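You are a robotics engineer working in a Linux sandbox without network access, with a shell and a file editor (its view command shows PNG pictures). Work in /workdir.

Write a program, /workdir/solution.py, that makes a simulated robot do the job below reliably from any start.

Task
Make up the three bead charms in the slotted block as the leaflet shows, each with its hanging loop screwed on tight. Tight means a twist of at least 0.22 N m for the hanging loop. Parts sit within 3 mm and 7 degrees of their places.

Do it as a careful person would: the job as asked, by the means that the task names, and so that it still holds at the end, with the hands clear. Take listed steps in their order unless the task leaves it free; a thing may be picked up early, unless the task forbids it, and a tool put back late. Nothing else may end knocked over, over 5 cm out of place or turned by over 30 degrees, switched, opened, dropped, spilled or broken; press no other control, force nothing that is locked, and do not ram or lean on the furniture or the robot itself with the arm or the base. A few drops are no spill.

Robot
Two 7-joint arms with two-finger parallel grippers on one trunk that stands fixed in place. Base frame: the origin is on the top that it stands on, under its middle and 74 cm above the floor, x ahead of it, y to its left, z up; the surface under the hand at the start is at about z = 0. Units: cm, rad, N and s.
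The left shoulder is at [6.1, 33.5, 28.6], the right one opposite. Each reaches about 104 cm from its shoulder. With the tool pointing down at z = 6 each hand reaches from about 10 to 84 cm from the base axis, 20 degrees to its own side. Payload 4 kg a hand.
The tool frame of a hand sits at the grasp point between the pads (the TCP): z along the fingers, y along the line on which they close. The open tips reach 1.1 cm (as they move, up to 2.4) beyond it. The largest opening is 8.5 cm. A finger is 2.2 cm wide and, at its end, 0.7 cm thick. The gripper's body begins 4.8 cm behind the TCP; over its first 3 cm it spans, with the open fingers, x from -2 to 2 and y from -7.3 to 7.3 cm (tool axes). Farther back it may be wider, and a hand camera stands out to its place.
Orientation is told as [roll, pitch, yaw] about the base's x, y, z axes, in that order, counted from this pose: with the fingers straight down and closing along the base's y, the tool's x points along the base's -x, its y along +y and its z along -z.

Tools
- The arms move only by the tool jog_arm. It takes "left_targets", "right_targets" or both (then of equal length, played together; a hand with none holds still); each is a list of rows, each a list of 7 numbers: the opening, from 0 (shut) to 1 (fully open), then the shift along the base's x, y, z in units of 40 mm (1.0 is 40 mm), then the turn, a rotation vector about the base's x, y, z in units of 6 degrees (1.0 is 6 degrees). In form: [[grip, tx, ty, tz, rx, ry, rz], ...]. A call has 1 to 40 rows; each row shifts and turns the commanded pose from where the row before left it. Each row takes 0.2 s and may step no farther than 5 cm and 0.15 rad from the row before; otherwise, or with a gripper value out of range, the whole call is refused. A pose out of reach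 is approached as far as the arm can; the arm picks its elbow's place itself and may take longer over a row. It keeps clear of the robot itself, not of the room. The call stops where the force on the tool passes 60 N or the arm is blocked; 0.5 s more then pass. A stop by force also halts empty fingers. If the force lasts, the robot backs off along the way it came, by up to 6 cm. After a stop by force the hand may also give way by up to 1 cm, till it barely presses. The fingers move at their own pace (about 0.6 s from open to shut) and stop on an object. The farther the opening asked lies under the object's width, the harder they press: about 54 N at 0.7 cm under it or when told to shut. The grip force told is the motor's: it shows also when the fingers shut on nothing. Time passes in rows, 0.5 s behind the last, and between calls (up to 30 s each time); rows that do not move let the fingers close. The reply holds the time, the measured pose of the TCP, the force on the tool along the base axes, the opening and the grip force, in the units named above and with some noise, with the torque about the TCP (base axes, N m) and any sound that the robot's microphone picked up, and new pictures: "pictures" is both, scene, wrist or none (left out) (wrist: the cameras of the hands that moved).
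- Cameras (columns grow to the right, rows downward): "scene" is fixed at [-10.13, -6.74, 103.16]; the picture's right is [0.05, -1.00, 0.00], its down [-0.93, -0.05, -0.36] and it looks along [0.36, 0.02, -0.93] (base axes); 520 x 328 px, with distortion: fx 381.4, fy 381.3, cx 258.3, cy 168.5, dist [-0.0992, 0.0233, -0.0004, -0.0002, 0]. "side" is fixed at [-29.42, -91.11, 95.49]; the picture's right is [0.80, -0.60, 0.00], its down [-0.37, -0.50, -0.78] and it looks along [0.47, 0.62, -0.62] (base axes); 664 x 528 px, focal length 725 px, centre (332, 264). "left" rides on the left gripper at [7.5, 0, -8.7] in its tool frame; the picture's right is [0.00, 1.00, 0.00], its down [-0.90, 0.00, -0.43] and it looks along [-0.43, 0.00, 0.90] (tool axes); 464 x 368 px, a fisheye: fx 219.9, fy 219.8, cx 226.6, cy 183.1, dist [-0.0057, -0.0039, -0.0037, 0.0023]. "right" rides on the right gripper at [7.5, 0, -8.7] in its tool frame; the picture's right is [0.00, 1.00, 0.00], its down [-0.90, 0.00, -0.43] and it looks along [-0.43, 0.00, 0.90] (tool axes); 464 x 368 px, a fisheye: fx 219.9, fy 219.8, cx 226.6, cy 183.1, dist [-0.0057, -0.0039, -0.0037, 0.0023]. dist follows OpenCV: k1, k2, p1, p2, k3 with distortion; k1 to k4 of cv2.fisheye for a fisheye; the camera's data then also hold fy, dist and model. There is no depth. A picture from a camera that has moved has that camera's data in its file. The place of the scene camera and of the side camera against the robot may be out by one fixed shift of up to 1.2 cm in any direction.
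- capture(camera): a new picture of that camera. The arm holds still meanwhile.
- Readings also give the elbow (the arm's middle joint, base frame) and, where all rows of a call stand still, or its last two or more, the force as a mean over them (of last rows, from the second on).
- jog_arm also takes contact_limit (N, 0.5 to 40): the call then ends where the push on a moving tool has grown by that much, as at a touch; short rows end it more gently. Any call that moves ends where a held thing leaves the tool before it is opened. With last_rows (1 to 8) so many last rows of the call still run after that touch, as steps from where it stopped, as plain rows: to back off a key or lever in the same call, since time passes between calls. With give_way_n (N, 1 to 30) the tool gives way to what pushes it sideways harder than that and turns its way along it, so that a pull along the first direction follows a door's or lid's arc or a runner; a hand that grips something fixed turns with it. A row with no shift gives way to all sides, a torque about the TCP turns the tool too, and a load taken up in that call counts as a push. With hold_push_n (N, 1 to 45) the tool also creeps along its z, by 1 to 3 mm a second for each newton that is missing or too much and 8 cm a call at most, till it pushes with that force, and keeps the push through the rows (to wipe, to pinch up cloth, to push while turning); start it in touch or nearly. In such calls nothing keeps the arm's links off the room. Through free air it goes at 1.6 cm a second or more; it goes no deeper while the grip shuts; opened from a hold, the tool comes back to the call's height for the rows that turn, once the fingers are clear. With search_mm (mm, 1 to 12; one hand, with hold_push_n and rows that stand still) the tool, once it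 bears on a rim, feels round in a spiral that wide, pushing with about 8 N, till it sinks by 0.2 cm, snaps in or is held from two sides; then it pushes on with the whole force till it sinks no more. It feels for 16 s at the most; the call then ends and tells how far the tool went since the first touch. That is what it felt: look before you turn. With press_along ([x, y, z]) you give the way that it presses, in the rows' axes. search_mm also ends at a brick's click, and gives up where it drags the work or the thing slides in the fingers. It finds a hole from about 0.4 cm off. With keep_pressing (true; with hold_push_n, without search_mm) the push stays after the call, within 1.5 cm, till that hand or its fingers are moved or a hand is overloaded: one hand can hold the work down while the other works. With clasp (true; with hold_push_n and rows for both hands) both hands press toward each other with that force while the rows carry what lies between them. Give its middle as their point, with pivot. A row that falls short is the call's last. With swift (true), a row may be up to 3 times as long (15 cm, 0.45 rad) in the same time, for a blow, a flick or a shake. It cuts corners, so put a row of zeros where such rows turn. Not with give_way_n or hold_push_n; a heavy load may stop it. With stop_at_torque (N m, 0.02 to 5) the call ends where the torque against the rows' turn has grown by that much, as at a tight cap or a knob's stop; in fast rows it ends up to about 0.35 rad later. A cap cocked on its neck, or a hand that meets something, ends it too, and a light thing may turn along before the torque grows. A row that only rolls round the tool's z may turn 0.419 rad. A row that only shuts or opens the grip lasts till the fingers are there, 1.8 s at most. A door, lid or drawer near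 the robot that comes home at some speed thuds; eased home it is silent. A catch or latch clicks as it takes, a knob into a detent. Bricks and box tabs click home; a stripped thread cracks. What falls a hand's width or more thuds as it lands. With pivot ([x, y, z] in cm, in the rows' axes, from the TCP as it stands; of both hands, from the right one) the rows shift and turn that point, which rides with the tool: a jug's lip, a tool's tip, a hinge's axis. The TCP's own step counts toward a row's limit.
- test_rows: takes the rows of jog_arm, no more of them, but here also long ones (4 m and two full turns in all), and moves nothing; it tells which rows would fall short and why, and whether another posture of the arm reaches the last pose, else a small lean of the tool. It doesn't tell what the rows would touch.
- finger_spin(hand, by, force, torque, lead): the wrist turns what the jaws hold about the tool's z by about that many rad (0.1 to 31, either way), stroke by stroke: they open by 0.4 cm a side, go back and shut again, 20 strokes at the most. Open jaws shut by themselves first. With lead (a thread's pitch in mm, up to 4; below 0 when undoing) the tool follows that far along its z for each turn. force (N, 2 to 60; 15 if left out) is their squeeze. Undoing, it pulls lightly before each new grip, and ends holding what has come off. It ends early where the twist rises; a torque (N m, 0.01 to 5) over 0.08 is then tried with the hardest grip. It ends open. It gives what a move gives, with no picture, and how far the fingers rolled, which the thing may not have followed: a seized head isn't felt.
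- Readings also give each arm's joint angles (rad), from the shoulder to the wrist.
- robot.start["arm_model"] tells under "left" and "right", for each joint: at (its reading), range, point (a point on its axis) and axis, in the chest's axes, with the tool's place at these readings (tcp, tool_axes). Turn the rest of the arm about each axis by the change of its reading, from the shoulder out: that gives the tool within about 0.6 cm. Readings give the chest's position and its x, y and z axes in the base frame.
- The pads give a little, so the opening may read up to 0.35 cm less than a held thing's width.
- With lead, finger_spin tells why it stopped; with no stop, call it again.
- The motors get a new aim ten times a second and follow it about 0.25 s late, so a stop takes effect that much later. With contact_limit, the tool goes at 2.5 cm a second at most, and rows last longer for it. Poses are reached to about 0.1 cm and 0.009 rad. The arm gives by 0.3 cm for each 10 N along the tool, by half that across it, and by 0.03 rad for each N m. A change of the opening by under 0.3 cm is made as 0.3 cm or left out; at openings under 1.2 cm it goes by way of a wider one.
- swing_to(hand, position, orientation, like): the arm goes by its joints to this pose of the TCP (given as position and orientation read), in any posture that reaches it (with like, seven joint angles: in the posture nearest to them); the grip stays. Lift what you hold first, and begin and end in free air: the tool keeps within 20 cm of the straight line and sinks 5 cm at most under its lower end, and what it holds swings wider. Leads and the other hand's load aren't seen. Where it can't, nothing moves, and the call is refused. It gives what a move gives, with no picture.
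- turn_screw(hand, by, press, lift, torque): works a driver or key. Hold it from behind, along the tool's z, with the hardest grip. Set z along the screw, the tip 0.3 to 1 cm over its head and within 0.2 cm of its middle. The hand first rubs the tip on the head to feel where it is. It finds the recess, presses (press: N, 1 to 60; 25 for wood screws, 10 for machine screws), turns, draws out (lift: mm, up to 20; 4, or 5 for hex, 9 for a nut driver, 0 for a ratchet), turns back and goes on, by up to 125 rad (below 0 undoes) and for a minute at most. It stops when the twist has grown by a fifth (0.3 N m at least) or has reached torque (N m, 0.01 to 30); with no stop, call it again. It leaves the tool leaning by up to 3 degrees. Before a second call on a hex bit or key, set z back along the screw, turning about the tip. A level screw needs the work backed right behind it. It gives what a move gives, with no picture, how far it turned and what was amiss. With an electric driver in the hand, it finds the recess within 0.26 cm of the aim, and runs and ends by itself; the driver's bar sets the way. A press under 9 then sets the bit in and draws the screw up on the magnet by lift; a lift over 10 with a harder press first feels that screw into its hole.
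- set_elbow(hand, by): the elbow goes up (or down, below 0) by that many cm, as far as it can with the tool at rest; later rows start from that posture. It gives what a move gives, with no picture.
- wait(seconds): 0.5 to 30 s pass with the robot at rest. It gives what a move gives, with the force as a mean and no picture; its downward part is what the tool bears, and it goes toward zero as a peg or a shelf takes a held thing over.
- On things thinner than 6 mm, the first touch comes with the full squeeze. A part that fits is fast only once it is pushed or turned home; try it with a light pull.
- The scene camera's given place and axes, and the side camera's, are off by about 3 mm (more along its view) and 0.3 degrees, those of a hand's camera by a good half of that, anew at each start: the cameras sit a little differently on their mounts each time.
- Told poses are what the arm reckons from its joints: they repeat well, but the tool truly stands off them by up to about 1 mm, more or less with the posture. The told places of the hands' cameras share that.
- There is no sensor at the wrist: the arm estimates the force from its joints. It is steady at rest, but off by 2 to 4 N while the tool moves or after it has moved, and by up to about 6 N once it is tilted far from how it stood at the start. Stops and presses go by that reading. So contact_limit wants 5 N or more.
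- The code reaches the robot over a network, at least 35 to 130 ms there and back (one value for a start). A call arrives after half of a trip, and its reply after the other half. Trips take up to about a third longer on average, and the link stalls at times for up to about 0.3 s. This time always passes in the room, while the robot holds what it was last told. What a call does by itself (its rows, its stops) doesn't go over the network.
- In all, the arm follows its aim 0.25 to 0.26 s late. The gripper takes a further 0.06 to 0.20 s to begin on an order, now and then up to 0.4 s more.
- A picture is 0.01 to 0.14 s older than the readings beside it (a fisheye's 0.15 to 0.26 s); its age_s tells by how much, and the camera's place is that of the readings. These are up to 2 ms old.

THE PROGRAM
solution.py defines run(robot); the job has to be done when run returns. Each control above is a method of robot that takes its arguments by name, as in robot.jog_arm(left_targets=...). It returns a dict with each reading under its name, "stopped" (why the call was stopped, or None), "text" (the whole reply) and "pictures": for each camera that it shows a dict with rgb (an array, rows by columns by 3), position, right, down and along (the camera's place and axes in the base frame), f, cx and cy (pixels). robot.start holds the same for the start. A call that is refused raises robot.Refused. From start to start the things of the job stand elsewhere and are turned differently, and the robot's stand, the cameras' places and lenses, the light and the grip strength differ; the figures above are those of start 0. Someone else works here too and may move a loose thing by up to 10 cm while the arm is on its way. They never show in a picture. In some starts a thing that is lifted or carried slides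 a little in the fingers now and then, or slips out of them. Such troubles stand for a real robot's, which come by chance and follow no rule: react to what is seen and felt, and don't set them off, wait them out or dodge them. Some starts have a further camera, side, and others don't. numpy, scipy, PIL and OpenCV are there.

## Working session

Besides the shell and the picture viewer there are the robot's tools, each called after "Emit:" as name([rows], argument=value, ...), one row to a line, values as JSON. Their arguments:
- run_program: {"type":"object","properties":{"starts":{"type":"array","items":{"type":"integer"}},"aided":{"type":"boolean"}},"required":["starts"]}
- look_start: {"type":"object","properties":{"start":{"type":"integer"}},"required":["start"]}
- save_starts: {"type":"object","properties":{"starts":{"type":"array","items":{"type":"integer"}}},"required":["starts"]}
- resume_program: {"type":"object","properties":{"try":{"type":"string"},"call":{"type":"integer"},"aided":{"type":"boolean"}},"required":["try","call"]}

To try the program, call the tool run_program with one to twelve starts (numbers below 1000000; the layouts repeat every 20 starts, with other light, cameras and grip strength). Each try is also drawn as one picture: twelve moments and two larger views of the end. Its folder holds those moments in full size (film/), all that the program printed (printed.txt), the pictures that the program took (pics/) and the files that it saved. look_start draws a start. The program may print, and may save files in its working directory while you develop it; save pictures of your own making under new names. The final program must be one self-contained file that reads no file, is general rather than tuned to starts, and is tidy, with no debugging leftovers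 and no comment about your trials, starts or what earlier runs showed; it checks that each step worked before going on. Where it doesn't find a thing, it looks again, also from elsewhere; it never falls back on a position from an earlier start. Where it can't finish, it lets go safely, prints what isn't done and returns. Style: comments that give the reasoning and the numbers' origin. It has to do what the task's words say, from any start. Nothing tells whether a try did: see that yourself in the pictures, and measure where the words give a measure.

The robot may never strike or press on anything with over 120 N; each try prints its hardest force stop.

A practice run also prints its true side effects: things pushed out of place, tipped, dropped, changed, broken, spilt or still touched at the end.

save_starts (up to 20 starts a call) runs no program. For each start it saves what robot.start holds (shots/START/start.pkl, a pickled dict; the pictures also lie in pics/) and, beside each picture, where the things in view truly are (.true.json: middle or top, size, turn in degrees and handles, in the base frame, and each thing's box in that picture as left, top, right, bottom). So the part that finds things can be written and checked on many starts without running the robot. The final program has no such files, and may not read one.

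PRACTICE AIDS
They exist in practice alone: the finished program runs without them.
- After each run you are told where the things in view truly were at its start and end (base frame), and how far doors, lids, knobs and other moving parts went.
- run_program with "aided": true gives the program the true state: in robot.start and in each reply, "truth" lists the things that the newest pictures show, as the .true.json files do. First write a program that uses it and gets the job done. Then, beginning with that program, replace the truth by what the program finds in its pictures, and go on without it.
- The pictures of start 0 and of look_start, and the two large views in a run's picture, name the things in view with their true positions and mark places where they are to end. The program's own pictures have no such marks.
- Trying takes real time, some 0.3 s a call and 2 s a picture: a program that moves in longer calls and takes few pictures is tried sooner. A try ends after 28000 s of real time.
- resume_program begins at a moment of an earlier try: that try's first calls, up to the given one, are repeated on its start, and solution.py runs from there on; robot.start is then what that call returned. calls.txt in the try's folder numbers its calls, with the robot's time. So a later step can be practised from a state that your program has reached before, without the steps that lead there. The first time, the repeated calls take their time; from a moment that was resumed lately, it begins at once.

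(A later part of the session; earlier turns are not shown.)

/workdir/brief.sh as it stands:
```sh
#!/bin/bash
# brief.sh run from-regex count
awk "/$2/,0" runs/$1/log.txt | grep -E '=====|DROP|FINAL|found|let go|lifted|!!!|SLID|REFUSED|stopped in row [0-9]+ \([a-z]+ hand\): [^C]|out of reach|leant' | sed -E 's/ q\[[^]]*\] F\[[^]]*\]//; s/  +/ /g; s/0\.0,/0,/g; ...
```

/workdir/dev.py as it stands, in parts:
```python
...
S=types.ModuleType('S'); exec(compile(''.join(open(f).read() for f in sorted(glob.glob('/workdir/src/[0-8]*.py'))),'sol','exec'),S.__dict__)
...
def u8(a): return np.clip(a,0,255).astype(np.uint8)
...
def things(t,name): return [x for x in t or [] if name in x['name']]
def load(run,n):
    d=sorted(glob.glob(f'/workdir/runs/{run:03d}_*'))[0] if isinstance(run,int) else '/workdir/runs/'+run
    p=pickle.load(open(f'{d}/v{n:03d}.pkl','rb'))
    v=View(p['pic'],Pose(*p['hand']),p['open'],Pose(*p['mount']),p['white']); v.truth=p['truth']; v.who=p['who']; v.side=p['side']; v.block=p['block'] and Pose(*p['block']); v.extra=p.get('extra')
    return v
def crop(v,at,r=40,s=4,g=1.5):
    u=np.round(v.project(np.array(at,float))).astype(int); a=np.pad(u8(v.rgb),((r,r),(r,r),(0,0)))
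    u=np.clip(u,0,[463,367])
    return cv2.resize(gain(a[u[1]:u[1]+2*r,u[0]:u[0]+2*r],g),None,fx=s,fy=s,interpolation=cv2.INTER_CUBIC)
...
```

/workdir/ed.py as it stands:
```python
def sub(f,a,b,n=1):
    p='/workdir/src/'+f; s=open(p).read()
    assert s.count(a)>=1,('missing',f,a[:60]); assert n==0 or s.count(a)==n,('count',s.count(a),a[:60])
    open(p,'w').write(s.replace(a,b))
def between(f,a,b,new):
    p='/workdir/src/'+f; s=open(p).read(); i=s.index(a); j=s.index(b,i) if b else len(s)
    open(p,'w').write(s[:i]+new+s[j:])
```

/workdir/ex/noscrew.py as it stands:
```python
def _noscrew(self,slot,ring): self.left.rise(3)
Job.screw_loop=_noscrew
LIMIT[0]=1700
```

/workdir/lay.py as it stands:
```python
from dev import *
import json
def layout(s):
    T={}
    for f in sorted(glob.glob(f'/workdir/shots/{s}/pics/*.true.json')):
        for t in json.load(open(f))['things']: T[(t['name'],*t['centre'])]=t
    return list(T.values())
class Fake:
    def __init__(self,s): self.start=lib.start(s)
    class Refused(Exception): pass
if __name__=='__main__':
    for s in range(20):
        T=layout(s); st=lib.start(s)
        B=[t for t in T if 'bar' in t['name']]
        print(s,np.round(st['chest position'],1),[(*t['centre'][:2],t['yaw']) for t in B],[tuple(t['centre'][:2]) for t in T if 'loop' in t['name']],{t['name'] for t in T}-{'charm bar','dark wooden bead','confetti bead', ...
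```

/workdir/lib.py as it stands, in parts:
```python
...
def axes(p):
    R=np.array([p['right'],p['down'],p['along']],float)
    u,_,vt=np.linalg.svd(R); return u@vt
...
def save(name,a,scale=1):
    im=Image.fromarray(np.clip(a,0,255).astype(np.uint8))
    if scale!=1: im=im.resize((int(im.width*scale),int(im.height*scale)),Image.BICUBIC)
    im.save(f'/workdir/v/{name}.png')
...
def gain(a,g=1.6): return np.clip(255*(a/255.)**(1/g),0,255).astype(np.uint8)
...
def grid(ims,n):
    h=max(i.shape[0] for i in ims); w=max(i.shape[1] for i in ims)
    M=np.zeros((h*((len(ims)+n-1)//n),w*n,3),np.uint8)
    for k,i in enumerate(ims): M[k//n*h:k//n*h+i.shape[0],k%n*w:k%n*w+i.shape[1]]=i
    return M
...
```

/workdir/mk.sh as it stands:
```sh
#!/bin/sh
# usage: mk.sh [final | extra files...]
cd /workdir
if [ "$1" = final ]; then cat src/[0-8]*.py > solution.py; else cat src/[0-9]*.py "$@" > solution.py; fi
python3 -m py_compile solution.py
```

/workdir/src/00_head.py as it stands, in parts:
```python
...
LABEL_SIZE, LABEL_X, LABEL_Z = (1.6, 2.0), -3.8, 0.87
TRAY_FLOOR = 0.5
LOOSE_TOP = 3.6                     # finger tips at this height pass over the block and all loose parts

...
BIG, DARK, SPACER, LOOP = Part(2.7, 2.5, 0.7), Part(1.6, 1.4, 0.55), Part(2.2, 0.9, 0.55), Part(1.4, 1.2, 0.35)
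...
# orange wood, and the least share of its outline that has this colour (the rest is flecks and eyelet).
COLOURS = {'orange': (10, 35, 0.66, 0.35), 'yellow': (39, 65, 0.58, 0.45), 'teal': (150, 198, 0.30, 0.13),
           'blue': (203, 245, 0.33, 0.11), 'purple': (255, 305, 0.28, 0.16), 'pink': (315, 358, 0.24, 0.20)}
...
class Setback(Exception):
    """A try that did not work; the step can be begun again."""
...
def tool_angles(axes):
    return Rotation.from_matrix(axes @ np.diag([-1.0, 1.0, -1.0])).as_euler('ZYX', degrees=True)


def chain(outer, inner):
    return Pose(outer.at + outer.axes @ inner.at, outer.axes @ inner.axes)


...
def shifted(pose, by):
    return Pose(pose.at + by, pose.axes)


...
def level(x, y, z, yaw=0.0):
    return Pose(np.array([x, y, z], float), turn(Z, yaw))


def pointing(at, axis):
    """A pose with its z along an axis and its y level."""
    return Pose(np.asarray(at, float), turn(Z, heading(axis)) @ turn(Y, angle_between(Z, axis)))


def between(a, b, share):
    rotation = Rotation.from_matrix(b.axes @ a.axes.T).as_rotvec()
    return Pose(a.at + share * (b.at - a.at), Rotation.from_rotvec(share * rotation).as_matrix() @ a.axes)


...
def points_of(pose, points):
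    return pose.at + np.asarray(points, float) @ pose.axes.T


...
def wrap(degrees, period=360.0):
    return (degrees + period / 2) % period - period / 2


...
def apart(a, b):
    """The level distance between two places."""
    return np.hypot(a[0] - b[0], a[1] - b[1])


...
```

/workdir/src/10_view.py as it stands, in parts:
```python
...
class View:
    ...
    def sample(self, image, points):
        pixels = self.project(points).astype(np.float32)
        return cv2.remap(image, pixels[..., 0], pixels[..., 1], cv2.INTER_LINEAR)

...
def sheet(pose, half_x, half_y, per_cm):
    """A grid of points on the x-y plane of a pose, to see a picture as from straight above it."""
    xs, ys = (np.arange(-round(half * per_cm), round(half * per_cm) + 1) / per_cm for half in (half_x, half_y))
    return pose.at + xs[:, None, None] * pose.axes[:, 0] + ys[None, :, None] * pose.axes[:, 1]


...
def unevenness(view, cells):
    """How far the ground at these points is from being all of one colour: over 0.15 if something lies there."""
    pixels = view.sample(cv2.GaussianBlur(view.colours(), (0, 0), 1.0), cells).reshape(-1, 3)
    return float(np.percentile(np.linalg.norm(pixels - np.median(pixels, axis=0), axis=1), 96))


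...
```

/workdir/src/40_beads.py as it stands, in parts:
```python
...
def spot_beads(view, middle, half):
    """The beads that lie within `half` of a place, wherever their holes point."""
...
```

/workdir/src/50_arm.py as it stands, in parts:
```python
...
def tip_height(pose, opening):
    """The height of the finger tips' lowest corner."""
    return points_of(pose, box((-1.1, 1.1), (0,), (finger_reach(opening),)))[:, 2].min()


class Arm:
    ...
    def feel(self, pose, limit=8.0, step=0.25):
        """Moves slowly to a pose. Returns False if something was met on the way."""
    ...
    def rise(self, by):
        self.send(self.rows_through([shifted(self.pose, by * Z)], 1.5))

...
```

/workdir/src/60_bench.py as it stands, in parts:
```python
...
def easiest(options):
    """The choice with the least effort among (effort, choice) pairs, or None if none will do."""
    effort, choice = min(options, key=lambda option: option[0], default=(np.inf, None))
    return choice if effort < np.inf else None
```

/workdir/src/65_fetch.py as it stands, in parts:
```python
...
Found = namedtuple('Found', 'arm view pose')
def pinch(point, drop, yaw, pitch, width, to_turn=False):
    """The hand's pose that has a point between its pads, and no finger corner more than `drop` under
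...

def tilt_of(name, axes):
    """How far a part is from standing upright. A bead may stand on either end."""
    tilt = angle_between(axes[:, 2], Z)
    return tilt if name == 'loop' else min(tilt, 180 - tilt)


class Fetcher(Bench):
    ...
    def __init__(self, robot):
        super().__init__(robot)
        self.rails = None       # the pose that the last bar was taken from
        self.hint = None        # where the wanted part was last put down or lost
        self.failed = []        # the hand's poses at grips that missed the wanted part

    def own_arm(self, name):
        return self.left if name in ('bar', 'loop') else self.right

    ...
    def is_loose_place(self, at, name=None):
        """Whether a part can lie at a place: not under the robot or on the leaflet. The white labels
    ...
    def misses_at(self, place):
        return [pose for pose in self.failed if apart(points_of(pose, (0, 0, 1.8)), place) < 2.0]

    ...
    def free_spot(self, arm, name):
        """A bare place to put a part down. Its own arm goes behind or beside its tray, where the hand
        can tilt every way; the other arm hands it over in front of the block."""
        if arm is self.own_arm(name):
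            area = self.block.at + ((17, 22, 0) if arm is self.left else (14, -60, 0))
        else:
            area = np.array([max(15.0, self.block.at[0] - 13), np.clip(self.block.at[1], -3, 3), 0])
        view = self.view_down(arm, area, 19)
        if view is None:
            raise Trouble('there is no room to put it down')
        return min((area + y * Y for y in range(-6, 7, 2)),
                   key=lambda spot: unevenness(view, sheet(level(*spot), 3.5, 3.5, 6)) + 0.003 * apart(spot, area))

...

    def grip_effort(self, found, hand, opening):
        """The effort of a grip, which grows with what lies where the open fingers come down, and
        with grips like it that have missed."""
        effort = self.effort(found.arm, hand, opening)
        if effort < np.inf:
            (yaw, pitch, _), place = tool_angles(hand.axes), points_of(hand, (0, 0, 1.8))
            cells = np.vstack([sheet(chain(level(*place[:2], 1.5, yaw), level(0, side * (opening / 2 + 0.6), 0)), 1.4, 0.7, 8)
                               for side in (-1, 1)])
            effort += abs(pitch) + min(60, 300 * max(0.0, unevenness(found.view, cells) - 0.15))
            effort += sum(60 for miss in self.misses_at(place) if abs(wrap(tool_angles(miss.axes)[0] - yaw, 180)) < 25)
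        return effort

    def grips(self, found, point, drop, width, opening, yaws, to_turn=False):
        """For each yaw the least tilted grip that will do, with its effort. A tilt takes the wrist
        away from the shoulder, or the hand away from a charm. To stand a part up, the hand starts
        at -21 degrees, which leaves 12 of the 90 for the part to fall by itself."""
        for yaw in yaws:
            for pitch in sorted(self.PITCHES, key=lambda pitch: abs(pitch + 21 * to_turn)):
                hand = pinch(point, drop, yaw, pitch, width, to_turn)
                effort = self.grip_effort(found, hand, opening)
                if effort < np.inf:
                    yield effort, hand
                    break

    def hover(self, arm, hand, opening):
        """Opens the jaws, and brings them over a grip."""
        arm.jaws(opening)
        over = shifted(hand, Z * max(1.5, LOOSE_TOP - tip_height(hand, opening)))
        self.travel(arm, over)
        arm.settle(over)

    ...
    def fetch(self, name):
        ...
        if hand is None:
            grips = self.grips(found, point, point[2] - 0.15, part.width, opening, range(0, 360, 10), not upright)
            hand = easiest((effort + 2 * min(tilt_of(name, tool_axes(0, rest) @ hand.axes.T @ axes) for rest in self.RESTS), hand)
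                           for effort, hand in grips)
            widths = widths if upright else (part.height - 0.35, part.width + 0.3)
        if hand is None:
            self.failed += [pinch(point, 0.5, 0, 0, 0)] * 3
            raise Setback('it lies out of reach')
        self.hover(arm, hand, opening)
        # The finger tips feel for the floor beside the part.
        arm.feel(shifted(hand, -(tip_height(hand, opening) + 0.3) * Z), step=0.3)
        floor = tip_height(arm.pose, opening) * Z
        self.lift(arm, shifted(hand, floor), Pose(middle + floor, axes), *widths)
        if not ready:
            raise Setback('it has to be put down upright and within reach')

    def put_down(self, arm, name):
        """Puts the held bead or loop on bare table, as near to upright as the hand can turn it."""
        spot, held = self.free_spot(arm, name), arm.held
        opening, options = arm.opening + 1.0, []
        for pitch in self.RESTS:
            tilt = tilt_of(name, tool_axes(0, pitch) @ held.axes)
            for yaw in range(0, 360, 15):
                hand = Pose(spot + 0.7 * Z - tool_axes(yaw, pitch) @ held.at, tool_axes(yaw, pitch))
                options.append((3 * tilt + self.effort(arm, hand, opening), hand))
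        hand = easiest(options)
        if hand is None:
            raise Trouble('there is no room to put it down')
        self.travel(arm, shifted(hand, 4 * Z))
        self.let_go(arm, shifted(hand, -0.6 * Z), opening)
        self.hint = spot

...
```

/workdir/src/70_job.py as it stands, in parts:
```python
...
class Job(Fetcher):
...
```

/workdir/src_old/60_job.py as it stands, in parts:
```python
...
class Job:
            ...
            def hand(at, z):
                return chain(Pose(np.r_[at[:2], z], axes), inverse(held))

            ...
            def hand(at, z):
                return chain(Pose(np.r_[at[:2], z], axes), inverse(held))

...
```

```bash
cd /workdir && ./brief.sh 028_start14 '===== yellow' 40 160; grep -n -A28 'Slipped' runs/028_start14/log.txt | awk '/swing/,0' | head -32 | cut -c1-210
```

```text
[198s v17] ===== yellow1 190r
[212s v19] found yellow <[ 32.19 -32.61 2.17] z[0, 0, 1.0] h0> true-est [ 0.01 0.01 -0.37] tilt 0 yaw -130.0
[234s v19] lifted r [ 32.2 -32.58 7.33] [170. 0. 0.] o2.65 held <[0.02 0. 1.47] z[0, 0, -1.0] h-190> true-est [-0.03 -0.01 -0.06] tilt 0 yaw -130.0
[241s v20] DROP yellow [ 30.85 -25.52 9. ]
[244s v20] !!! Slipped _drop_run/step on purpose
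[295s v28] found yellow <[ 29.27 -36.48 1.55] z[-0.78, -0.34, -0.53] h-156> true-est [0.03 0.08 0.35] tilt 90 yaw -100.0
[310s v28] lifted r [ 29.62 -36.35 7.41] [-160. -12. 0.] o2.67 held <[-0.04 0. 1.55] z[-0.72, 0.05, 0.69] h-3> true-est [ 0.12 0.07 -0. ] tilt 90 yaw -100.0
[310s v28] !!! Setback _drop_run/step/fetch it has to be put down upright and within reach
[332s v29] let go r [ 40.96 -68.2 6.43] [135. 45. 0.] o3.73
[346s v32] found yellow <[ 41.62 -68.98 1.55] z[-0.3, -0.71, 0.64] h-113> true-est [-0.02 -0.02 -0.25] tilt 43 yaw -57.0
[360s v32] lifted r [ 41.5 -69.49 6.86] [ 70. -21. 0.] o2.73 held <[0.05 0. 1.52] z[0.49, 0.04, -0.87] h-177> true-est [ 0.03 0.02 -0.12] tilt 42 yaw -58.0
[360s v32] !!! Setback _drop_run/step/fetch it has to be put down upright and within reach
[372s v33] !!! Slipped travel/cross/swing it slipped out of the fingers
[566s v58] found yellow <[27.22 21.22 1.55] z[0.8, -0.58, -0.18] h-36> true-est [ 4.98 -49.02 0.25] tilt 0 yaw -40.0
[580s v58] lifted l [27.63 20.86 8.35] [140. -21. 0.] o2.67 held <[0.08 0. 1.62] z[0.98, -0.08, -0.19] h-184> true-est [ 4.96 -48.99 -5.01] tilt 0 yaw -40.0
[580s v58] !!! Setback _drop_run/step/fetch it has to be put down upright and within reach
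[607s v59] let go l [15.64 0.2 6.45] [60. 51. -0.] o3.6
[1191s v117] !!! Trouble step/fetch/find it was not found
[1191s v117] ===== dark1 1024r
[1213s v119] found dark <[ 26.29 -33.12 1.35] z[0, 0, 1.0] h0> true-est [-0.09 0.02 -0.15] tilt 0 yaw 148.0
[1235s v119] lifted r [ 26.24 -33.1 7.28] [180. -12. -0.] o1.55 held <[0.5 0. 1.94] z[-0.2, -0, -0.98] h-180> true-est [-0.04 -0. -0.08] tilt 0 yaw 148.0
[1240s v120] DROP dark [ 26.24 -33.11 20. ]
[1243s v120] !!! Slipped _drop_run/step on purpose
[1268s v122] found dark <[ 25.07 -33.87 1.35] z[0, 0, 1.0] h0> true-est [ 0.03 -0.03 -0.15] tilt 0 yaw 163.0
[1291s v122] lifted r [ 24.98 -33.83 7.17] [180. -12. 0.] o1.6 held <[0.51 0. 1.9 ] z[-0.21, 0, -0.98] h-180> true-est [ 0.02 0.04 -0. ] tilt 0 yaw 163.0
[1294s v123] FINAL true-est [ 0.07 0.03 -0.03] tilt 0 yaw 163.0
[1316s v125] let go r [ 41.57 -74.84 6.66] [135. -12. 0.] o2.65
[1316s v125] ===== loop1 1151r
[1351s v128] found loop <[23.02 21.13 1.23] z[0, 0, 1.0] h-241> true-est [ 0.08 -0.13 -0.03] tilt 0 yaw -62.0
[1365s v128] lifted l [22.98 21.31 8.41] [120. -9. -0.] o0.4 held <[0.7 0. 3.2] z[-0.15, -0, -0.99] h0> true-est [ 0.01 -0.15 0.06] tilt 0 yaw -60.0
[1371s v128] DROP loop [24.39 12.22 9. ]
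[1374s v128] !!! Slipped _drop_run/step on purpose
[1385s v131] found loop <[28.83 9.66 2.85] z[0.78, 0.02, -0.62] h9> true-est [-3.38 -0.08 -1.21] tilt 90 yaw 2.0
[1401s v131] !!! Setback step/fetch/lift the jaws did not get it
[1412s v134] found loop <[22. 7.87 1.25] z[0.65, -0.76, -0.11] h-215> true-est [3.55 2.26 0.03] tilt 90 yaw 2.0
[1427s v134] !!! Setback step/fetch/lift the jaws did not get it
[1438s v137] found loop <[22.67 7.94 1.27] z[-0.34, -0.93, -0.13] h-192> true-est [3.56 2.21 0.02] tilt 90 yaw 2.0
[1454s v137] lifted l [22.37 7.14 7.53] [ 70. -21. 0.] o1.45 held <[-0.02 0. 2.26] z[0.97, 0, -0.24] h-267> true-est [ 3.59 2.23 -4.14] tilt 90 yaw 2.0
[1454s v137] !!! Setback _drop_run/step/fetch it has to be put down upright and within reach
[1481s v138] let go l [43.77 8.58 6.39] [120. 51. 0.] o2.4
109:[372s v33] !!! Slipped travel/cross/swing it slipped out of the fingers
110-[372s v33]    ! travel/cross/swing r [ 41.11 -70.45  19.98] [135.  30.  -0.] q[-48  18  -1 115  -5  17   7] F[ 0.7  0.6 -0.4] o0.0 heard: thud | stopped (right hand): the held thing left the tool; the comma
111-[376s v34] look fetch/find/view_down/view_from r [ 36.43 -65.76  15.61] [135.   0.   0.] q[-45  28   3 100  -1  52   3] F[ 0.1 -1.2 -0.2] o2.0
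112-[376s v34]    beads []
113-[384s v35] look fetch/find/view_down/view_from r [ 22.93 -40.44  15.61] [-120.    0.    0.] q[-23  -3   2 142   0  40  85] F[ 1.5 -1.4  0.6] o2.0
114-[384s v35]    beads [('purple', 27, -42, 3.1), ('teal', 27, -37, 2.6), ('blue', 21, -41, 2.5), ('pink', 21, -28, 2.2), ('orange', 32, -28, 1.7), ('spacer', 21, -33, 4.5), ('spacer', 27, -28, 4.1), ('spacer'
115-[392s v36] look fetch/find/view_down/view_from r [ 41.2  -61.28  15.58] [150.  -0.   0.] q[-38  29   1  99  -1  53   9] F[ 0.1 -0.2 -0.9] o2.0
116-[392s v36]    beads [('spacer', 40, -52, 2.2), ('spacer', 46, -54, 1.3)]
117-[397s v37] look fetch/find/view_down/view_from r [ 25.92 -58.49  15.54] [120.   0.   0.] q[-50  14   2 122   0  43  -8] F[ 0.7 -0.2 -0.5] o2.0
118-[397s v37]    beads [('dark', 22, -56, 1.8), ('spacer', 40, -53, 1.0)]
119-[400s v38] look fetch/find/view_down/view_from r [ 23.19 -45.25  15.59] [150.   0.   0.] q[-43   1  -7 139   0  40   6] F[ 1.  -0.8 -1. ] o2.0
120-[400s v38]    beads [('purple', 27, -42, 3.1), ('teal', 27, -37, 3.0), ('blue', 21, -42, 2.7), ('purple', 43, -42, 1.1), ('spacer', 32, -37, 3.4), ('dark', 32, -42, 2.5), ('spacer', 40, -47, 1.7), ('spacer'
121-[404s v38]    swung r [ 14.69 -57.78  19.99] [105.  -0.  -0.] q[-59   2  12 127  -1  51  -3] F[1.9 0.6 0.5] o2.0
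122-[406s v39] look fetch/find/view_down/view_from r [ 14.82 -57.66  15.63] [105.   0.   0.] q[-59   8  12 132  -3  41  -1] F[ 0.8 -0.1  0. ] o2.0
123-[406s v39]    beads [('dark', 22, -56, 2.4)]
124-[414s v40] look fetch/find/view_down/view_from r [  9.43 -50.86  15.54] [-165.    0.   -0.] q[-74  -3   6 143   0  40  94] F[0.6 0.8 1.4] o2.0
125-[414s v40]    beads [('blue', 21, -42, 4.2), ('dark', 22, -56, 2.5)]
126-[421s v41] look fetch/find/view_down/view_from r [ 24.39 -38.25  15.67] [-135.    0.    0.] q[-18  -1  -2 141   0  40  61] F[ 1.4  1.  -0.2] o2.0
127-[421s v41]    beads [('purple', 27, -42, 2.9), ('blue', 21, -42, 2.6), ('teal', 27, -37, 2.3), ('pink', 21, -28, 2.2), ('orange', 32, -28, 1.7), ('spacer', 21, -33, 4.5), ('spacer', 32, -37, 4.4), ('spacer'
128-[431s v42] look fetch/find/view_down/view_from r [ 22.42 -34.56  14.41] [-15.  10.   0.] q[ -3   5   5 140  -2  45 175] F[ 0.7 -1.2  0.2] o2.0
129-[431s v42]    beads [('blue', 21, -42, 3.9), ('pink', 21, -28, 2.1), ('teal', 27, -36, 2.1), ('purple', 26, -43, 1.8), ('spacer', 21, -33, 4.4), ('spacer', 27, -28, 4.0)]
130-[444s v43] look fetch/find/view_down/view_from r [ 23.17 -20.77  15.67] [-150.    0.    0.] q[ 29   1  -6 139   0  40  -6] F[ 1.3 -0.4  0.9] o2.0
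131-[444s v43]    beads [('pink', 21, -28, 2.7), ('orange', 32, -28, 1.3), ('spacer', 27, -28, 4.5), ('spacer', 24, -9, 3.0), ('spacer', 24, -15, 2.8), ('spacer', 41, -18, 2.1), ('spacer', 41, -25, 1.8), ('spac
132-[452s v44] look fetch/find/view_down/view_from r [  9.44 -15.03  15.64] [165.   0.   0.] q[ 74  -2  -5 142   0  41 -94] F[1.7 0.  0.6] o2.0
133-[452s v44]    beads [('pink', 21, -28, 2.6), ('spacer', 24, -16, 4.5), ('spacer', 24, -9, 4.2), ('dark', 22, -30, 1.2), ('spacer', 24, -25, 1.1), ('dark', 25, -18, 1.1)]
134-[459s v45] look fetch/find/view_down/view_from r [41.2   2.79 15.64] [150.   0.   0.] q[ 46  34   0  88   0  58 -75] F[ 2.   0.8 -0.7] o2.0
135-[459s v45]    beads [('spacer', 41, -14, 1.5)]
136-[467s v46] look fetch/find/view_down/view_from r [25.97 -7.55 15.54] [-120.   -0.   -0.] q[ 50  15  -2 122   0  44   8] F[0.9 0.7 0.7] o2.0
137-[467s v46]    beads [('yellow', 28, 10, 1.6), ('spacer', 24, -2, 3.1), ('spacer', 24, -9, 2.2)]
--
351:[1243s v120] !!! Slipped _drop_run/step on purpose
352-[1252s v121] look fetch/find/view_down/view_from r [ 23.35 -26.39  15.62] [105.  -0.   0.] q[ 19  -2  -1 142   0  40 -95] F[1.2 0.7 1. ] o2.0
```

```bash
cd /workdir && cat > t49.py <<'E'
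from dev import *
ims=[]
for n in (33,34,36,37):
    v=load('028_start14',n); ims.append(u8(gain(u8(v.rgb),1.4))); print(n,v.hand.at,[(t['name'],t['centre'],t['tilt']) for t in v.truth if 'confetti' in t['name'] and t['centre'][1]<-50])
save('a',grid(ims,2))
E
python3 t49.py; ls runs/028_start14 | grep -v pkl; tail -30 runs/028_start14/printed.txt | cut -c1-600
```

```text
33 [ 36.38 -63.67  10.55] [('confetti bead', [36.4, -63.7, 8.9], 22)]
34 [ 36.43 -65.76  15.61] [('confetti bead', [39.3, -68.3, 1.4], 116)]
36 [ 41.2  -61.28  15.58] [('confetti bead', [39.3, -68.3, 1.4], 116)]
37 [ 25.92 -58.49  15.54] [('confetti bead', [39.3, -68.3, 1.4], 116)]
calls.txt
film
film.png
log.txt
pics
printed.txt
solution.py
[('loop', 1, 106), ('yellow', 'FAIL', 'it was not found'), ('dark', 2, 125), ('loop', 4, 232)]
sim 1547.4 real 1379 views 144 0 []
```

View /workdir/v/a.png

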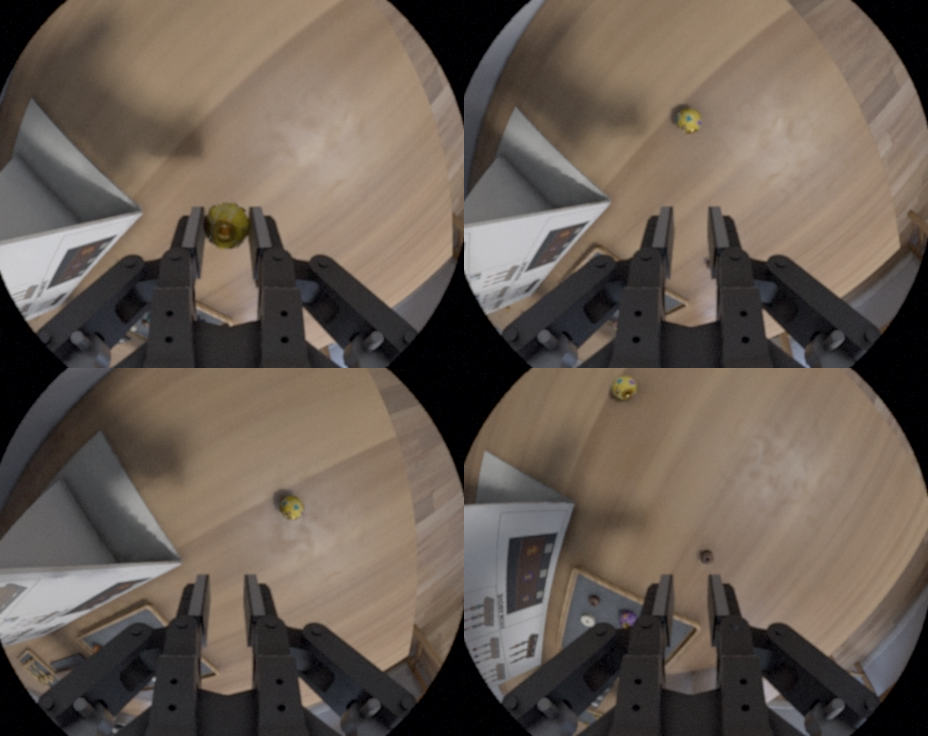

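```bash
cd /workdir && cat > t49.py <<'E'
from dev import *
ims=[]
for n,at in ((34,(39.3,-68.3,1.4)),(36,(39.3,-68.3,1.4)),(37,(39.3,-68.3,1.4)),(30,(41.6,-69,1.3)),(18,(32.2,-32.6,1.8)),(19,(32.2,-32.6,1.8))):
    v=load('028_start14',n); ims.append(crop(v,at,24,6,1.0))
    cells=sheet(level(*at),2.5,2.5,8); rgb=v.sample(v.rgb,cells); r=np.linalg.norm(cells-at,axis=-1)
    h,s,val=cv2.split(cv2.cvtColor(cv2.GaussianBlur(rgb,(0,0),.6),cv2.COLOR_RGB2HSV))
    for m in (r<1.2,r>1.9): print(n,np.percentile(h[m],[10,30,50,70,90]),np.percentile(s[m],[10,30,50,70,90]),np.median(val[m]))
    print([s for s in spot_beads(v,np.array(at),4)])
save('a',grid(ims,3))
E
python3 t49.py
```

```text
34 [40.2  45.58 47.42 48.88 59.52] [0.32 0.51 0.6  0.65 0.69] 113.24866
34 [25.6  26.31 26.86 27.66 29.37] [0.31 0.33 0.35 0.37 0.38] 110.23264
[]
36 [40.44 45.32 46.7  48.52 58.98] [0.35 0.52 0.61 0.65 0.75] 95.048996
36 [22.99 23.9  24.54 25.24 27.  ] [0.22 0.25 0.26 0.28 0.3 ] 115.91692
[]
37 [37.66 41.23 45.05 47.45 52.42] [0.36 0.54 0.61 0.67 0.77] 94.63349
37 [27.21 28.   28.56 29.38 30.19] [0.4  0.41 0.42 0.42 0.43] 88.62234
[]
30 [41.86 45.95 47.27 47.79 48.8 ] [0.44 0.58 0.67 0.72 0.79] 113.72611
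30 [25.63 26.53 28.73 29.35 30.03] [0.33 0.35 0.37 0.38 0.39] 113.12556
[Sighting(at=array([ 41.35, -68.88,   1.3 ]), name='yellow', strength=1.1042470932006836)]
18 [40.56 43.86 46.55 49.04 51.57] [0.56 0.66 0.71 0.76 0.82] 59.059986
18 [211.97 216.49 219.05 222.   230.75] [0.1  0.13 0.15 0.17 0.19] 23.847775
[Sighting(at=array([ 32.45, -32.48,   1.3 ]), name='yellow', strength=1.3636715412139893)]
19 [40.99 43.2  46.31 47.74 48.48] [0.56 0.67 0.71 0.77 0.84] 91.50091
19 [214.3  216.73 218.26 219.9  223.62] [0.11 0.12 0.13 0.14 0.2 ] 52.610405
[Sighting(at=array([ 32.2, -32.6,   1.3]), name='yellow', strength=1.5156692266464233)]
```

View /workdir/v/a.png

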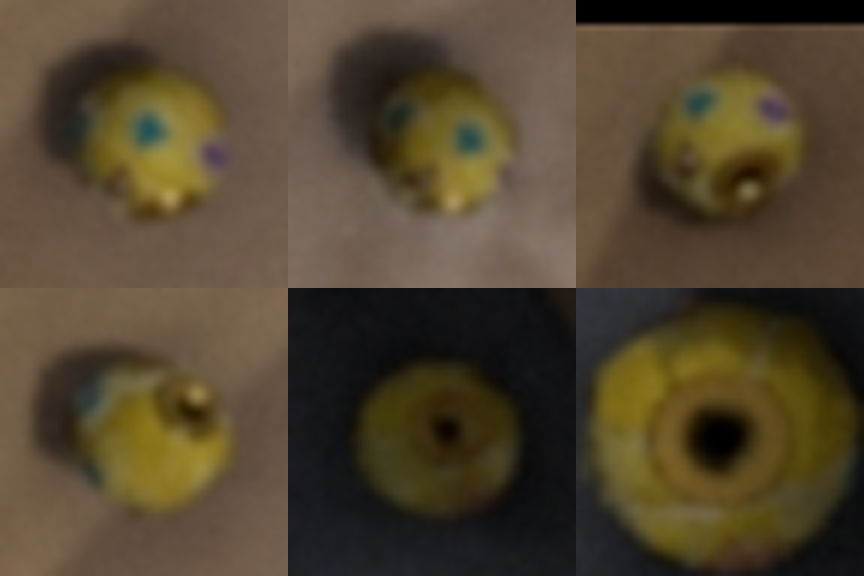

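```bash
cd /workdir && nproc && cat > t49.py <<'E'
from dev import *
import glob,os
from multiprocessing import Pool
def one(d):
    seen=[];out=[]
    for f in sorted(glob.glob(d+'/v*.pkl')):
        p=pickle.load(open(f,'rb'))
        for t in p['truth'] or []:
            c=np.array(t['centre'])
            if 'bead' in t['name'] or 'spacer' in t['name']:
                if c[2]<2.3 and all(np.linalg.norm(c-s)>1 for s in seen):
                    seen.append(c)
                    if len(seen)>12: out.append((f[-7:-4],t['name'][:4],t['centre'],t['tilt']))
    return os.path.basename(d),out[:5]
with Pool(8) as P:
    for r in P.map(one,sorted(glob.glob('runs/02[678]_*'))): print(*r)
E
python3 t49.py
```

```text
2
026_start0 [('039', 'conf', [25.1, -21.2, 1.8], 0)]
026_start1 [('031', 'dark', [44.1, -1.9, 0.8], 90)]
026_start10 []
026_start3 [('054', 'conf', [36.5, -25.7, 1.9], 100), ('081', 'conf', [24.5, 5.1, 1.3], 138)]
026_start6 []
026_start8 [('087', 'dark', [14.9, 7.0, 0.7], 0)]
027_start1 []
027_start11 []
027_start12 []
027_start13 []
027_start2 []
027_start4 []
027_start5 []
027_start7 [('041', 'conf', [28.1, -23.1, 1.8], 0)]
027_start8 [('036', 'dark', [15.0, 6.9, 0.7], 0)]
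027_start9 []
028_start14 [('021', 'conf', [29.3, -36.4, 1.9], 90), ('030', 'conf', [41.6, -69.0, 1.3], 43), ('034', 'conf', [39.3, -68.3, 1.4], 116), ('121', 'dark', [25.1, -33.9, 1.2], 0), ('126', 'dark', [41.7, -75.0, 0.7], 0)]
028_start3 [('020', 'conf', [39.7, -11.6, 1.4], 116), ('030', 'conf', [51.6, -62.9, 1.3], 138), ('048', 'dark', [34.5, -24.6, 1.3], 90), ('057', 'dark', [51.7, -55.0, 0.7], 180)]
028_start4 [('021', 'conf', [32.4, -8.9, 1.8], 42), ('024', 'conf', [41.7, -52.8, 1.3], 0), ('032', 'dark', [24.5, -13.0, 1.2], 0), ('037', 'dark', [35.8, -39.1, 0.7], 180)]
028_start5 [('021', 'conf', [24.0, -16.4, 1.9], 64), ('030', 'conf', [41.9, -63.3, 1.4], 116), ('050', 'dark', [23.9, -22.2, 1.3], 90), ('059', 'dark', [41.6, -55.0, 0.7], 180)]
```

```bash
cd /workdir && cat > t49.py <<'E'
from lay import *
for s in range(20):
    T=layout(s); B=[t for t in T if 'dark' in t['name']]
    print(s,[t['centre'] for t in B], [t['centre'] for t in T if t['name'] not in('charm bar','dark wooden bead','confetti bead','spacer disc','hanging loop')][:2])
v=load('028_start14',37); print(v.block.at,[t['centre'] for t in v.truth if 'dark' in t['name']])
save('a',grid([crop(load('028_start14',n),(22,-56,0.7),24,6,1.3) for n in (37,39,40)],3))
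E
python3 t49.py
```

```text
0 [[26.7, -22.6, 1.2], [21.2, -27.4, 1.2], [32.2, -32.2, 1.2]] []
1 [[31.7, -32.6, 1.2], [26.2, -37.4, 1.2], [37.2, -42.2, 1.2]] []
2 [[36.7, -22.6, 1.2], [32.9, -26.3, 1.2], [42.2, -32.2, 1.2]] []
3 [[36.7, -22.6, 1.2], [31.2, -27.4, 1.2], [42.2, -32.2, 1.2]] []
4 [[26.7, -12.6, 1.2], [22.8, -16.7, 1.2], [32.2, -22.2, 1.2]] []
5 [[27.1, -21.7, 1.2], [21.0, -43.9, 0.7], [33.1, -31.1, 1.2]] []
6 [[31.7, -32.6, 1.2], [26.2, -37.4, 1.2], [37.2, -42.2, 1.2]] []
7 [[26.7, -22.6, 1.2], [21.2, -27.4, 1.2], [32.2, -32.2, 1.2]] []
8 [[27.6, -12.5, 1.2], [21.2, -26.7, 0.7], [30.9, -23.0, 1.2]] []
9 [[26.7, -17.6, 1.2], [21.1, -35.0, 0.7], [32.2, -27.2, 1.2]] []
10 [[31.7, -32.6, 1.2], [26.2, -37.4, 1.2], [37.2, -42.2, 1.2]] []
11 [[27.2, -23.1, 1.2], [21.7, -27.9, 1.2], [32.7, -32.6, 1.2]] []
12 [[26.7, -22.6, 1.2], [21.2, -27.4, 1.2], [32.2, -32.2, 1.2]] []
13 [[26.7, -17.6, 1.2], [21.2, -22.4, 1.2], [32.2, -27.2, 1.2]] []
14 [[26.7, -32.6, 1.2], [22.1, -55.7, 0.7], [32.2, -42.2, 1.2]] []
15 [[31.7, -22.6, 1.2], [24.0, -43.0, 0.7], [37.2, -32.2, 1.2]] []
16 [[26.7, -22.6, 1.2], [21.2, -27.4, 1.2], [32.2, -32.2, 1.2]] []
17 [[26.7, -27.6, 1.2], [21.8, -34.5, 1.2], [32.2, -37.2, 1.2]] []
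18 [[26.7, -22.6, 1.2], [22.7, -39.7, 0.7], [32.2, -32.2, 1.2]] []
19 [[32.9, -19.8, 1.2], [25.7, -39.2, 0.7], [38.0, -29.6, 1.2]] []
[27.72 -9.01 -0.  ] [[26.2, -33.1, 1.2], [22.1, -55.7, 0.7], [32.2, -42.2, 1.2]]
```

View /workdir/v/a.png

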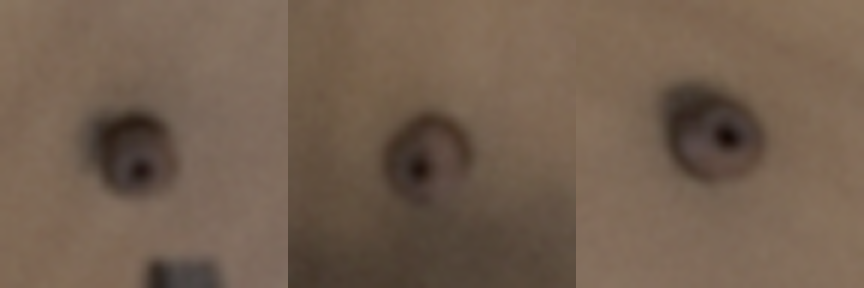

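```bash
cd /workdir && cat > e9.py <<'E'
from ed import *
sub('00_head.py',"'yellow': (39, 65, 0.58, 0.45)","'yellow': (39, 65, 0.48, 0.45)")
sub('00_head.py',"TRAY_FLOOR = 0.5\n","TRAY_FLOOR, TRAY_RIM = 0.5, 1.4\n")
f='65_fetch.py'
sub(f,'''        """A bare place to put a part down. Its own arm goes behind or beside its tray, where the hand
        can tilt every way; the other arm hands it over in front of the block."""
        if arm is self.own_arm(name):
            area = self.block.at + ((17, 22, 0) if arm is self.left else (14, -60, 0))
''','''        """A bare place to put a part down. Its own arm goes to its side of the leaflet, far enough from
        the shoulder for the hand to tilt all the way; the other arm hands it over in front of the block."""
        if arm is self.own_arm(name):
            area = np.array([53.0, self.block.at[1] + (22 if arm is self.left else -56), 0])
''')
sub(f,"options.append((3 * tilt + self.effort(arm, hand, opening), hand))","options.append((4 * tilt + self.effort(arm, hand, opening), hand))")
between(f,"    def grip_effort(","    def hover(",'''    def grip_effort(self, found, hand, opening):
        """The effort of a grip, which grows with what lies where the open fingers come down, and
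        with grips like it that have missed."""
        effort = self.effort(found.arm, hand, opening)
        if effort < np.inf:
            yaw, pitch, _ = tool_angles(hand.axes)
            misses = self.misses_at(points_of(hand, (0, 0, 1.8)))
            effort += abs(pitch) + 60 * clutter(found.view, hand, opening)
            effort += sum(60 for miss in misses if abs(wrap(tool_angles(miss.axes)[0] - yaw, 180)) < 25)
        return effort

    def grips(self, found, point, drop, width, opening, yaws, to_turn=False):
        """For each yaw the least tilted grips that will do, with their efforts. A tilt takes the wrist
        away from the shoulder, the hand away from a charm, or the fingers off a rim. To stand a part
        up, the hand starts at -21 degrees, which leaves 12 of the 90 for the part to fall by itself."""
        for yaw in yaws:
            hands = (pinch(point, drop, yaw, pitch, width, to_turn)
                     for pitch in sorted(self.PITCHES, key=lambda pitch: abs(pitch + 21 * to_turn)))
            options = ((self.grip_effort(found, hand, opening), hand) for hand in hands)
            yield from itertools.islice((option for option in options if option[0] < np.inf), 3)

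''')
sub(f,'''def tilt_of(name, axes):''','''def clutter(view, hand, opening):
    """From 0 if the open fingers come down on even ground, to 1 if they are sure to meet something."""
    middle = level(*points_of(hand, (0, 0, 1.8))[:2], 1.5, tool_angles(hand.axes)[0])
    cells = np.vstack([sheet(chain(middle, level(0, side * (opening / 2 + 0.6), 0)), 1.4, 0.7, 8) for side in (-1, 1)])
    return np.clip((unevenness(view, cells) - 0.15) / 0.2, 0, 1)


def tilt_of(name, axes):''')
sub(f,'''        self.hover(arm, hand, opening)
        # The finger tips feel''','''        # Jaws that shut on a rim would shove the tray about.
        if (not upright or self.misses_at(middle)) and not self.swept and clutter(found.view, hand, opening) == 1:
            self.sweep_clear(found, part)
            raise Setback('it has to be pushed clear first')
        self.swept = False
        self.hover(arm, hand, opening)
        # The finger tips feel''')
sub(f,'''    def put_down(self''','''    def sweep_clear(self, found, part):
        """Pushes a part away from a rim, on to the most even ground, with the shut fingers passing just over the rim."""
        arm, options = found.arm, []
        for way in range(0, 360, 15):
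            lane = level(*found.pose.at[:2], TRAY_RIM + 0.15, way)
            rough = unevenness(found.view, sheet(chain(lane, level(part.width / 2 + 2.5, 0, 0)), 2.2, part.width / 2, 6))
            for yaw, pitch in itertools.product((way - 90, way + 90), self.PITCHES):
                hand = pinch(points_of(lane, -(part.width / 2 + 1.0) * X), 0.0, yaw, pitch, 0.0)
                effort = max(self.effort(arm, shifted(hand, far * lane.axes[:, 0]), 0.0) for far in (0, 3))
                options.append((300 * rough + abs(pitch) + effort, (hand, 3 * lane.axes[:, 0])))
        self.swept, choice = True, easiest(options)
        if choice:
            hand, stroke = choice
            self.hover(arm, hand, 0.1)
            if not arm.feel(hand, limit=6, step=0.2):
                arm.rise(0.2)
            arm.feel(shifted(arm.pose, stroke), limit=6)
            self.hint = found.pose.at + stroke

    def put_down(self''')
sub(f,'''        self.failed = []        # the hand's poses at grips that missed the wanted part
''','''        self.failed = []        # the hand's poses at grips that missed the wanted part
        self.swept = False      # whether it has been pushed clear since the last grip
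''')
E
python3 e9.py; sed -i 's/^Job.screw_loop=_noscrew/Job.screw_loop=_noscrew; Job.leave_upright=lambda *a: None/' ex/noscrew.py
cat > t50.py <<'E'
from lay import *
import time
# clutter of the chosen grips in the cramped case, and the sweep chosen
J=Job(Fake(5)); J.block=J.left.block=J.right.block=level(27.7,1,0)
v=load('028_start5',63); w=load('028_start5',64)
f=Found(J.left,v,pointing([19.42,19.67,1.5],np.array([.96,-.21,-.17])))
t=time.time()
g=list(J.grips(f,np.array([19.42,19.67,.7]),.55,1.4,3.2,range(0,360,10),True)); print(time.time()-t)
for e,h in sorted(g,key=lambda x:x[0])[:8]: print(round(e),tool_angles(h.axes),clutter(v,h,3.2))
J.hover=lambda arm,hand,o: print('hover',hand.at,tool_angles(hand.axes),tip_height(hand,0))
J.left.feel=lambda p,**k: print('feel',p.at-J.left.pose.at) or True
t=time.time(); J.sweep_clear(f,LOOP); print(time.time()-t)
E
python3 t50.py
```

```text
0.6645631790161133
72 [150. -18.   0.] 0.8883183002471924
72 [140. -18.   0.] 0.9036740958690643
73 [130. -18.   0.] 0.9177820682525635
76 [120. -18.   0.] 0.954716682434082
76 [140. -21.   0.] 0.9164569079875946
76 [130. -21.   0.] 0.9211324453353882
78 [150. -21.   0.] 0.9431058466434479
78 [160. -18.   0.] 1.0
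hover [17.97 18.79  4.13] [120. -12.   0.] 1.5499999999999998
feel [-25.16   2.88 -23.21]
feel [2.6 1.5 0. ]
0.5405383110046387
```

```bash
cd /workdir && sed -i 's/clutter(found.view, hand, opening) == 1:/clutter(found.view, hand, opening) > 0.6:/' src/65_fetch.py && ./mk.sh && cat > t51.py <<'E'
from lay import *
import glob,os
S.COLOURS.update({k:(a,b,c,d*0.5) for k,(a,b,c,d) in S.COLOURS.items()})   # see the weak ones too
out=[]
for d in sorted(glob.glob('runs/02[678]_*')):
    run=os.path.basename(d); J=Job(Fake(0))
    for f in sorted(glob.glob(d+'/v*.pkl')):
        p=pickle.load(open(f,'rb'))
        if 'view_down' not in p['who'] or 'free_spot' in p['who'] or 'follow_block' in p['who'] or not p['truth']: continue
        n=int(f[-7:-4]); v=load(run,n); J.block=v.block
        mid=v.camera.at*(1,1,0); half=14 if 'find' in p['who'] and 'examine_bead' not in p['who'] else 2.5
        if 'examine_loop' in p['who']: continue
        seen=[s for s in spot_beads(v,mid,half) if s.name in COLOURS and J.is_loose_place(s.at)]
        T=[t for t in things(v.truth,'confetti') if t['centre'][2]<3.5 and np.abs(np.array(t['centre'])-mid)[:2].max()<half-1 and v.sample(v.clear,sheet(level(*t['centre']),1.8,1.8,3)).min()>0.9]
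        for t in T:
            m=[s for s in seen if apart(s.at,t['centre'])<1.3]
            out.append((run,n,half,'true',t['centre'],t['tilt'],m[0].name if m else None,m[0].strength/2 if m else 0))
        for s in seen:
            if all(apart(s.at,t['centre'])>1.3 for t in things(v.truth,'confetti')): out.append((run,n,half,'false',s.at.round(1).tolist(),0,s.name,s.strength/2))
    pickle.dump(out,open('col.pkl','wb'))
E
nohup python3 t51.py > t51.out 2>&1 &
```

```text
(no output)
```

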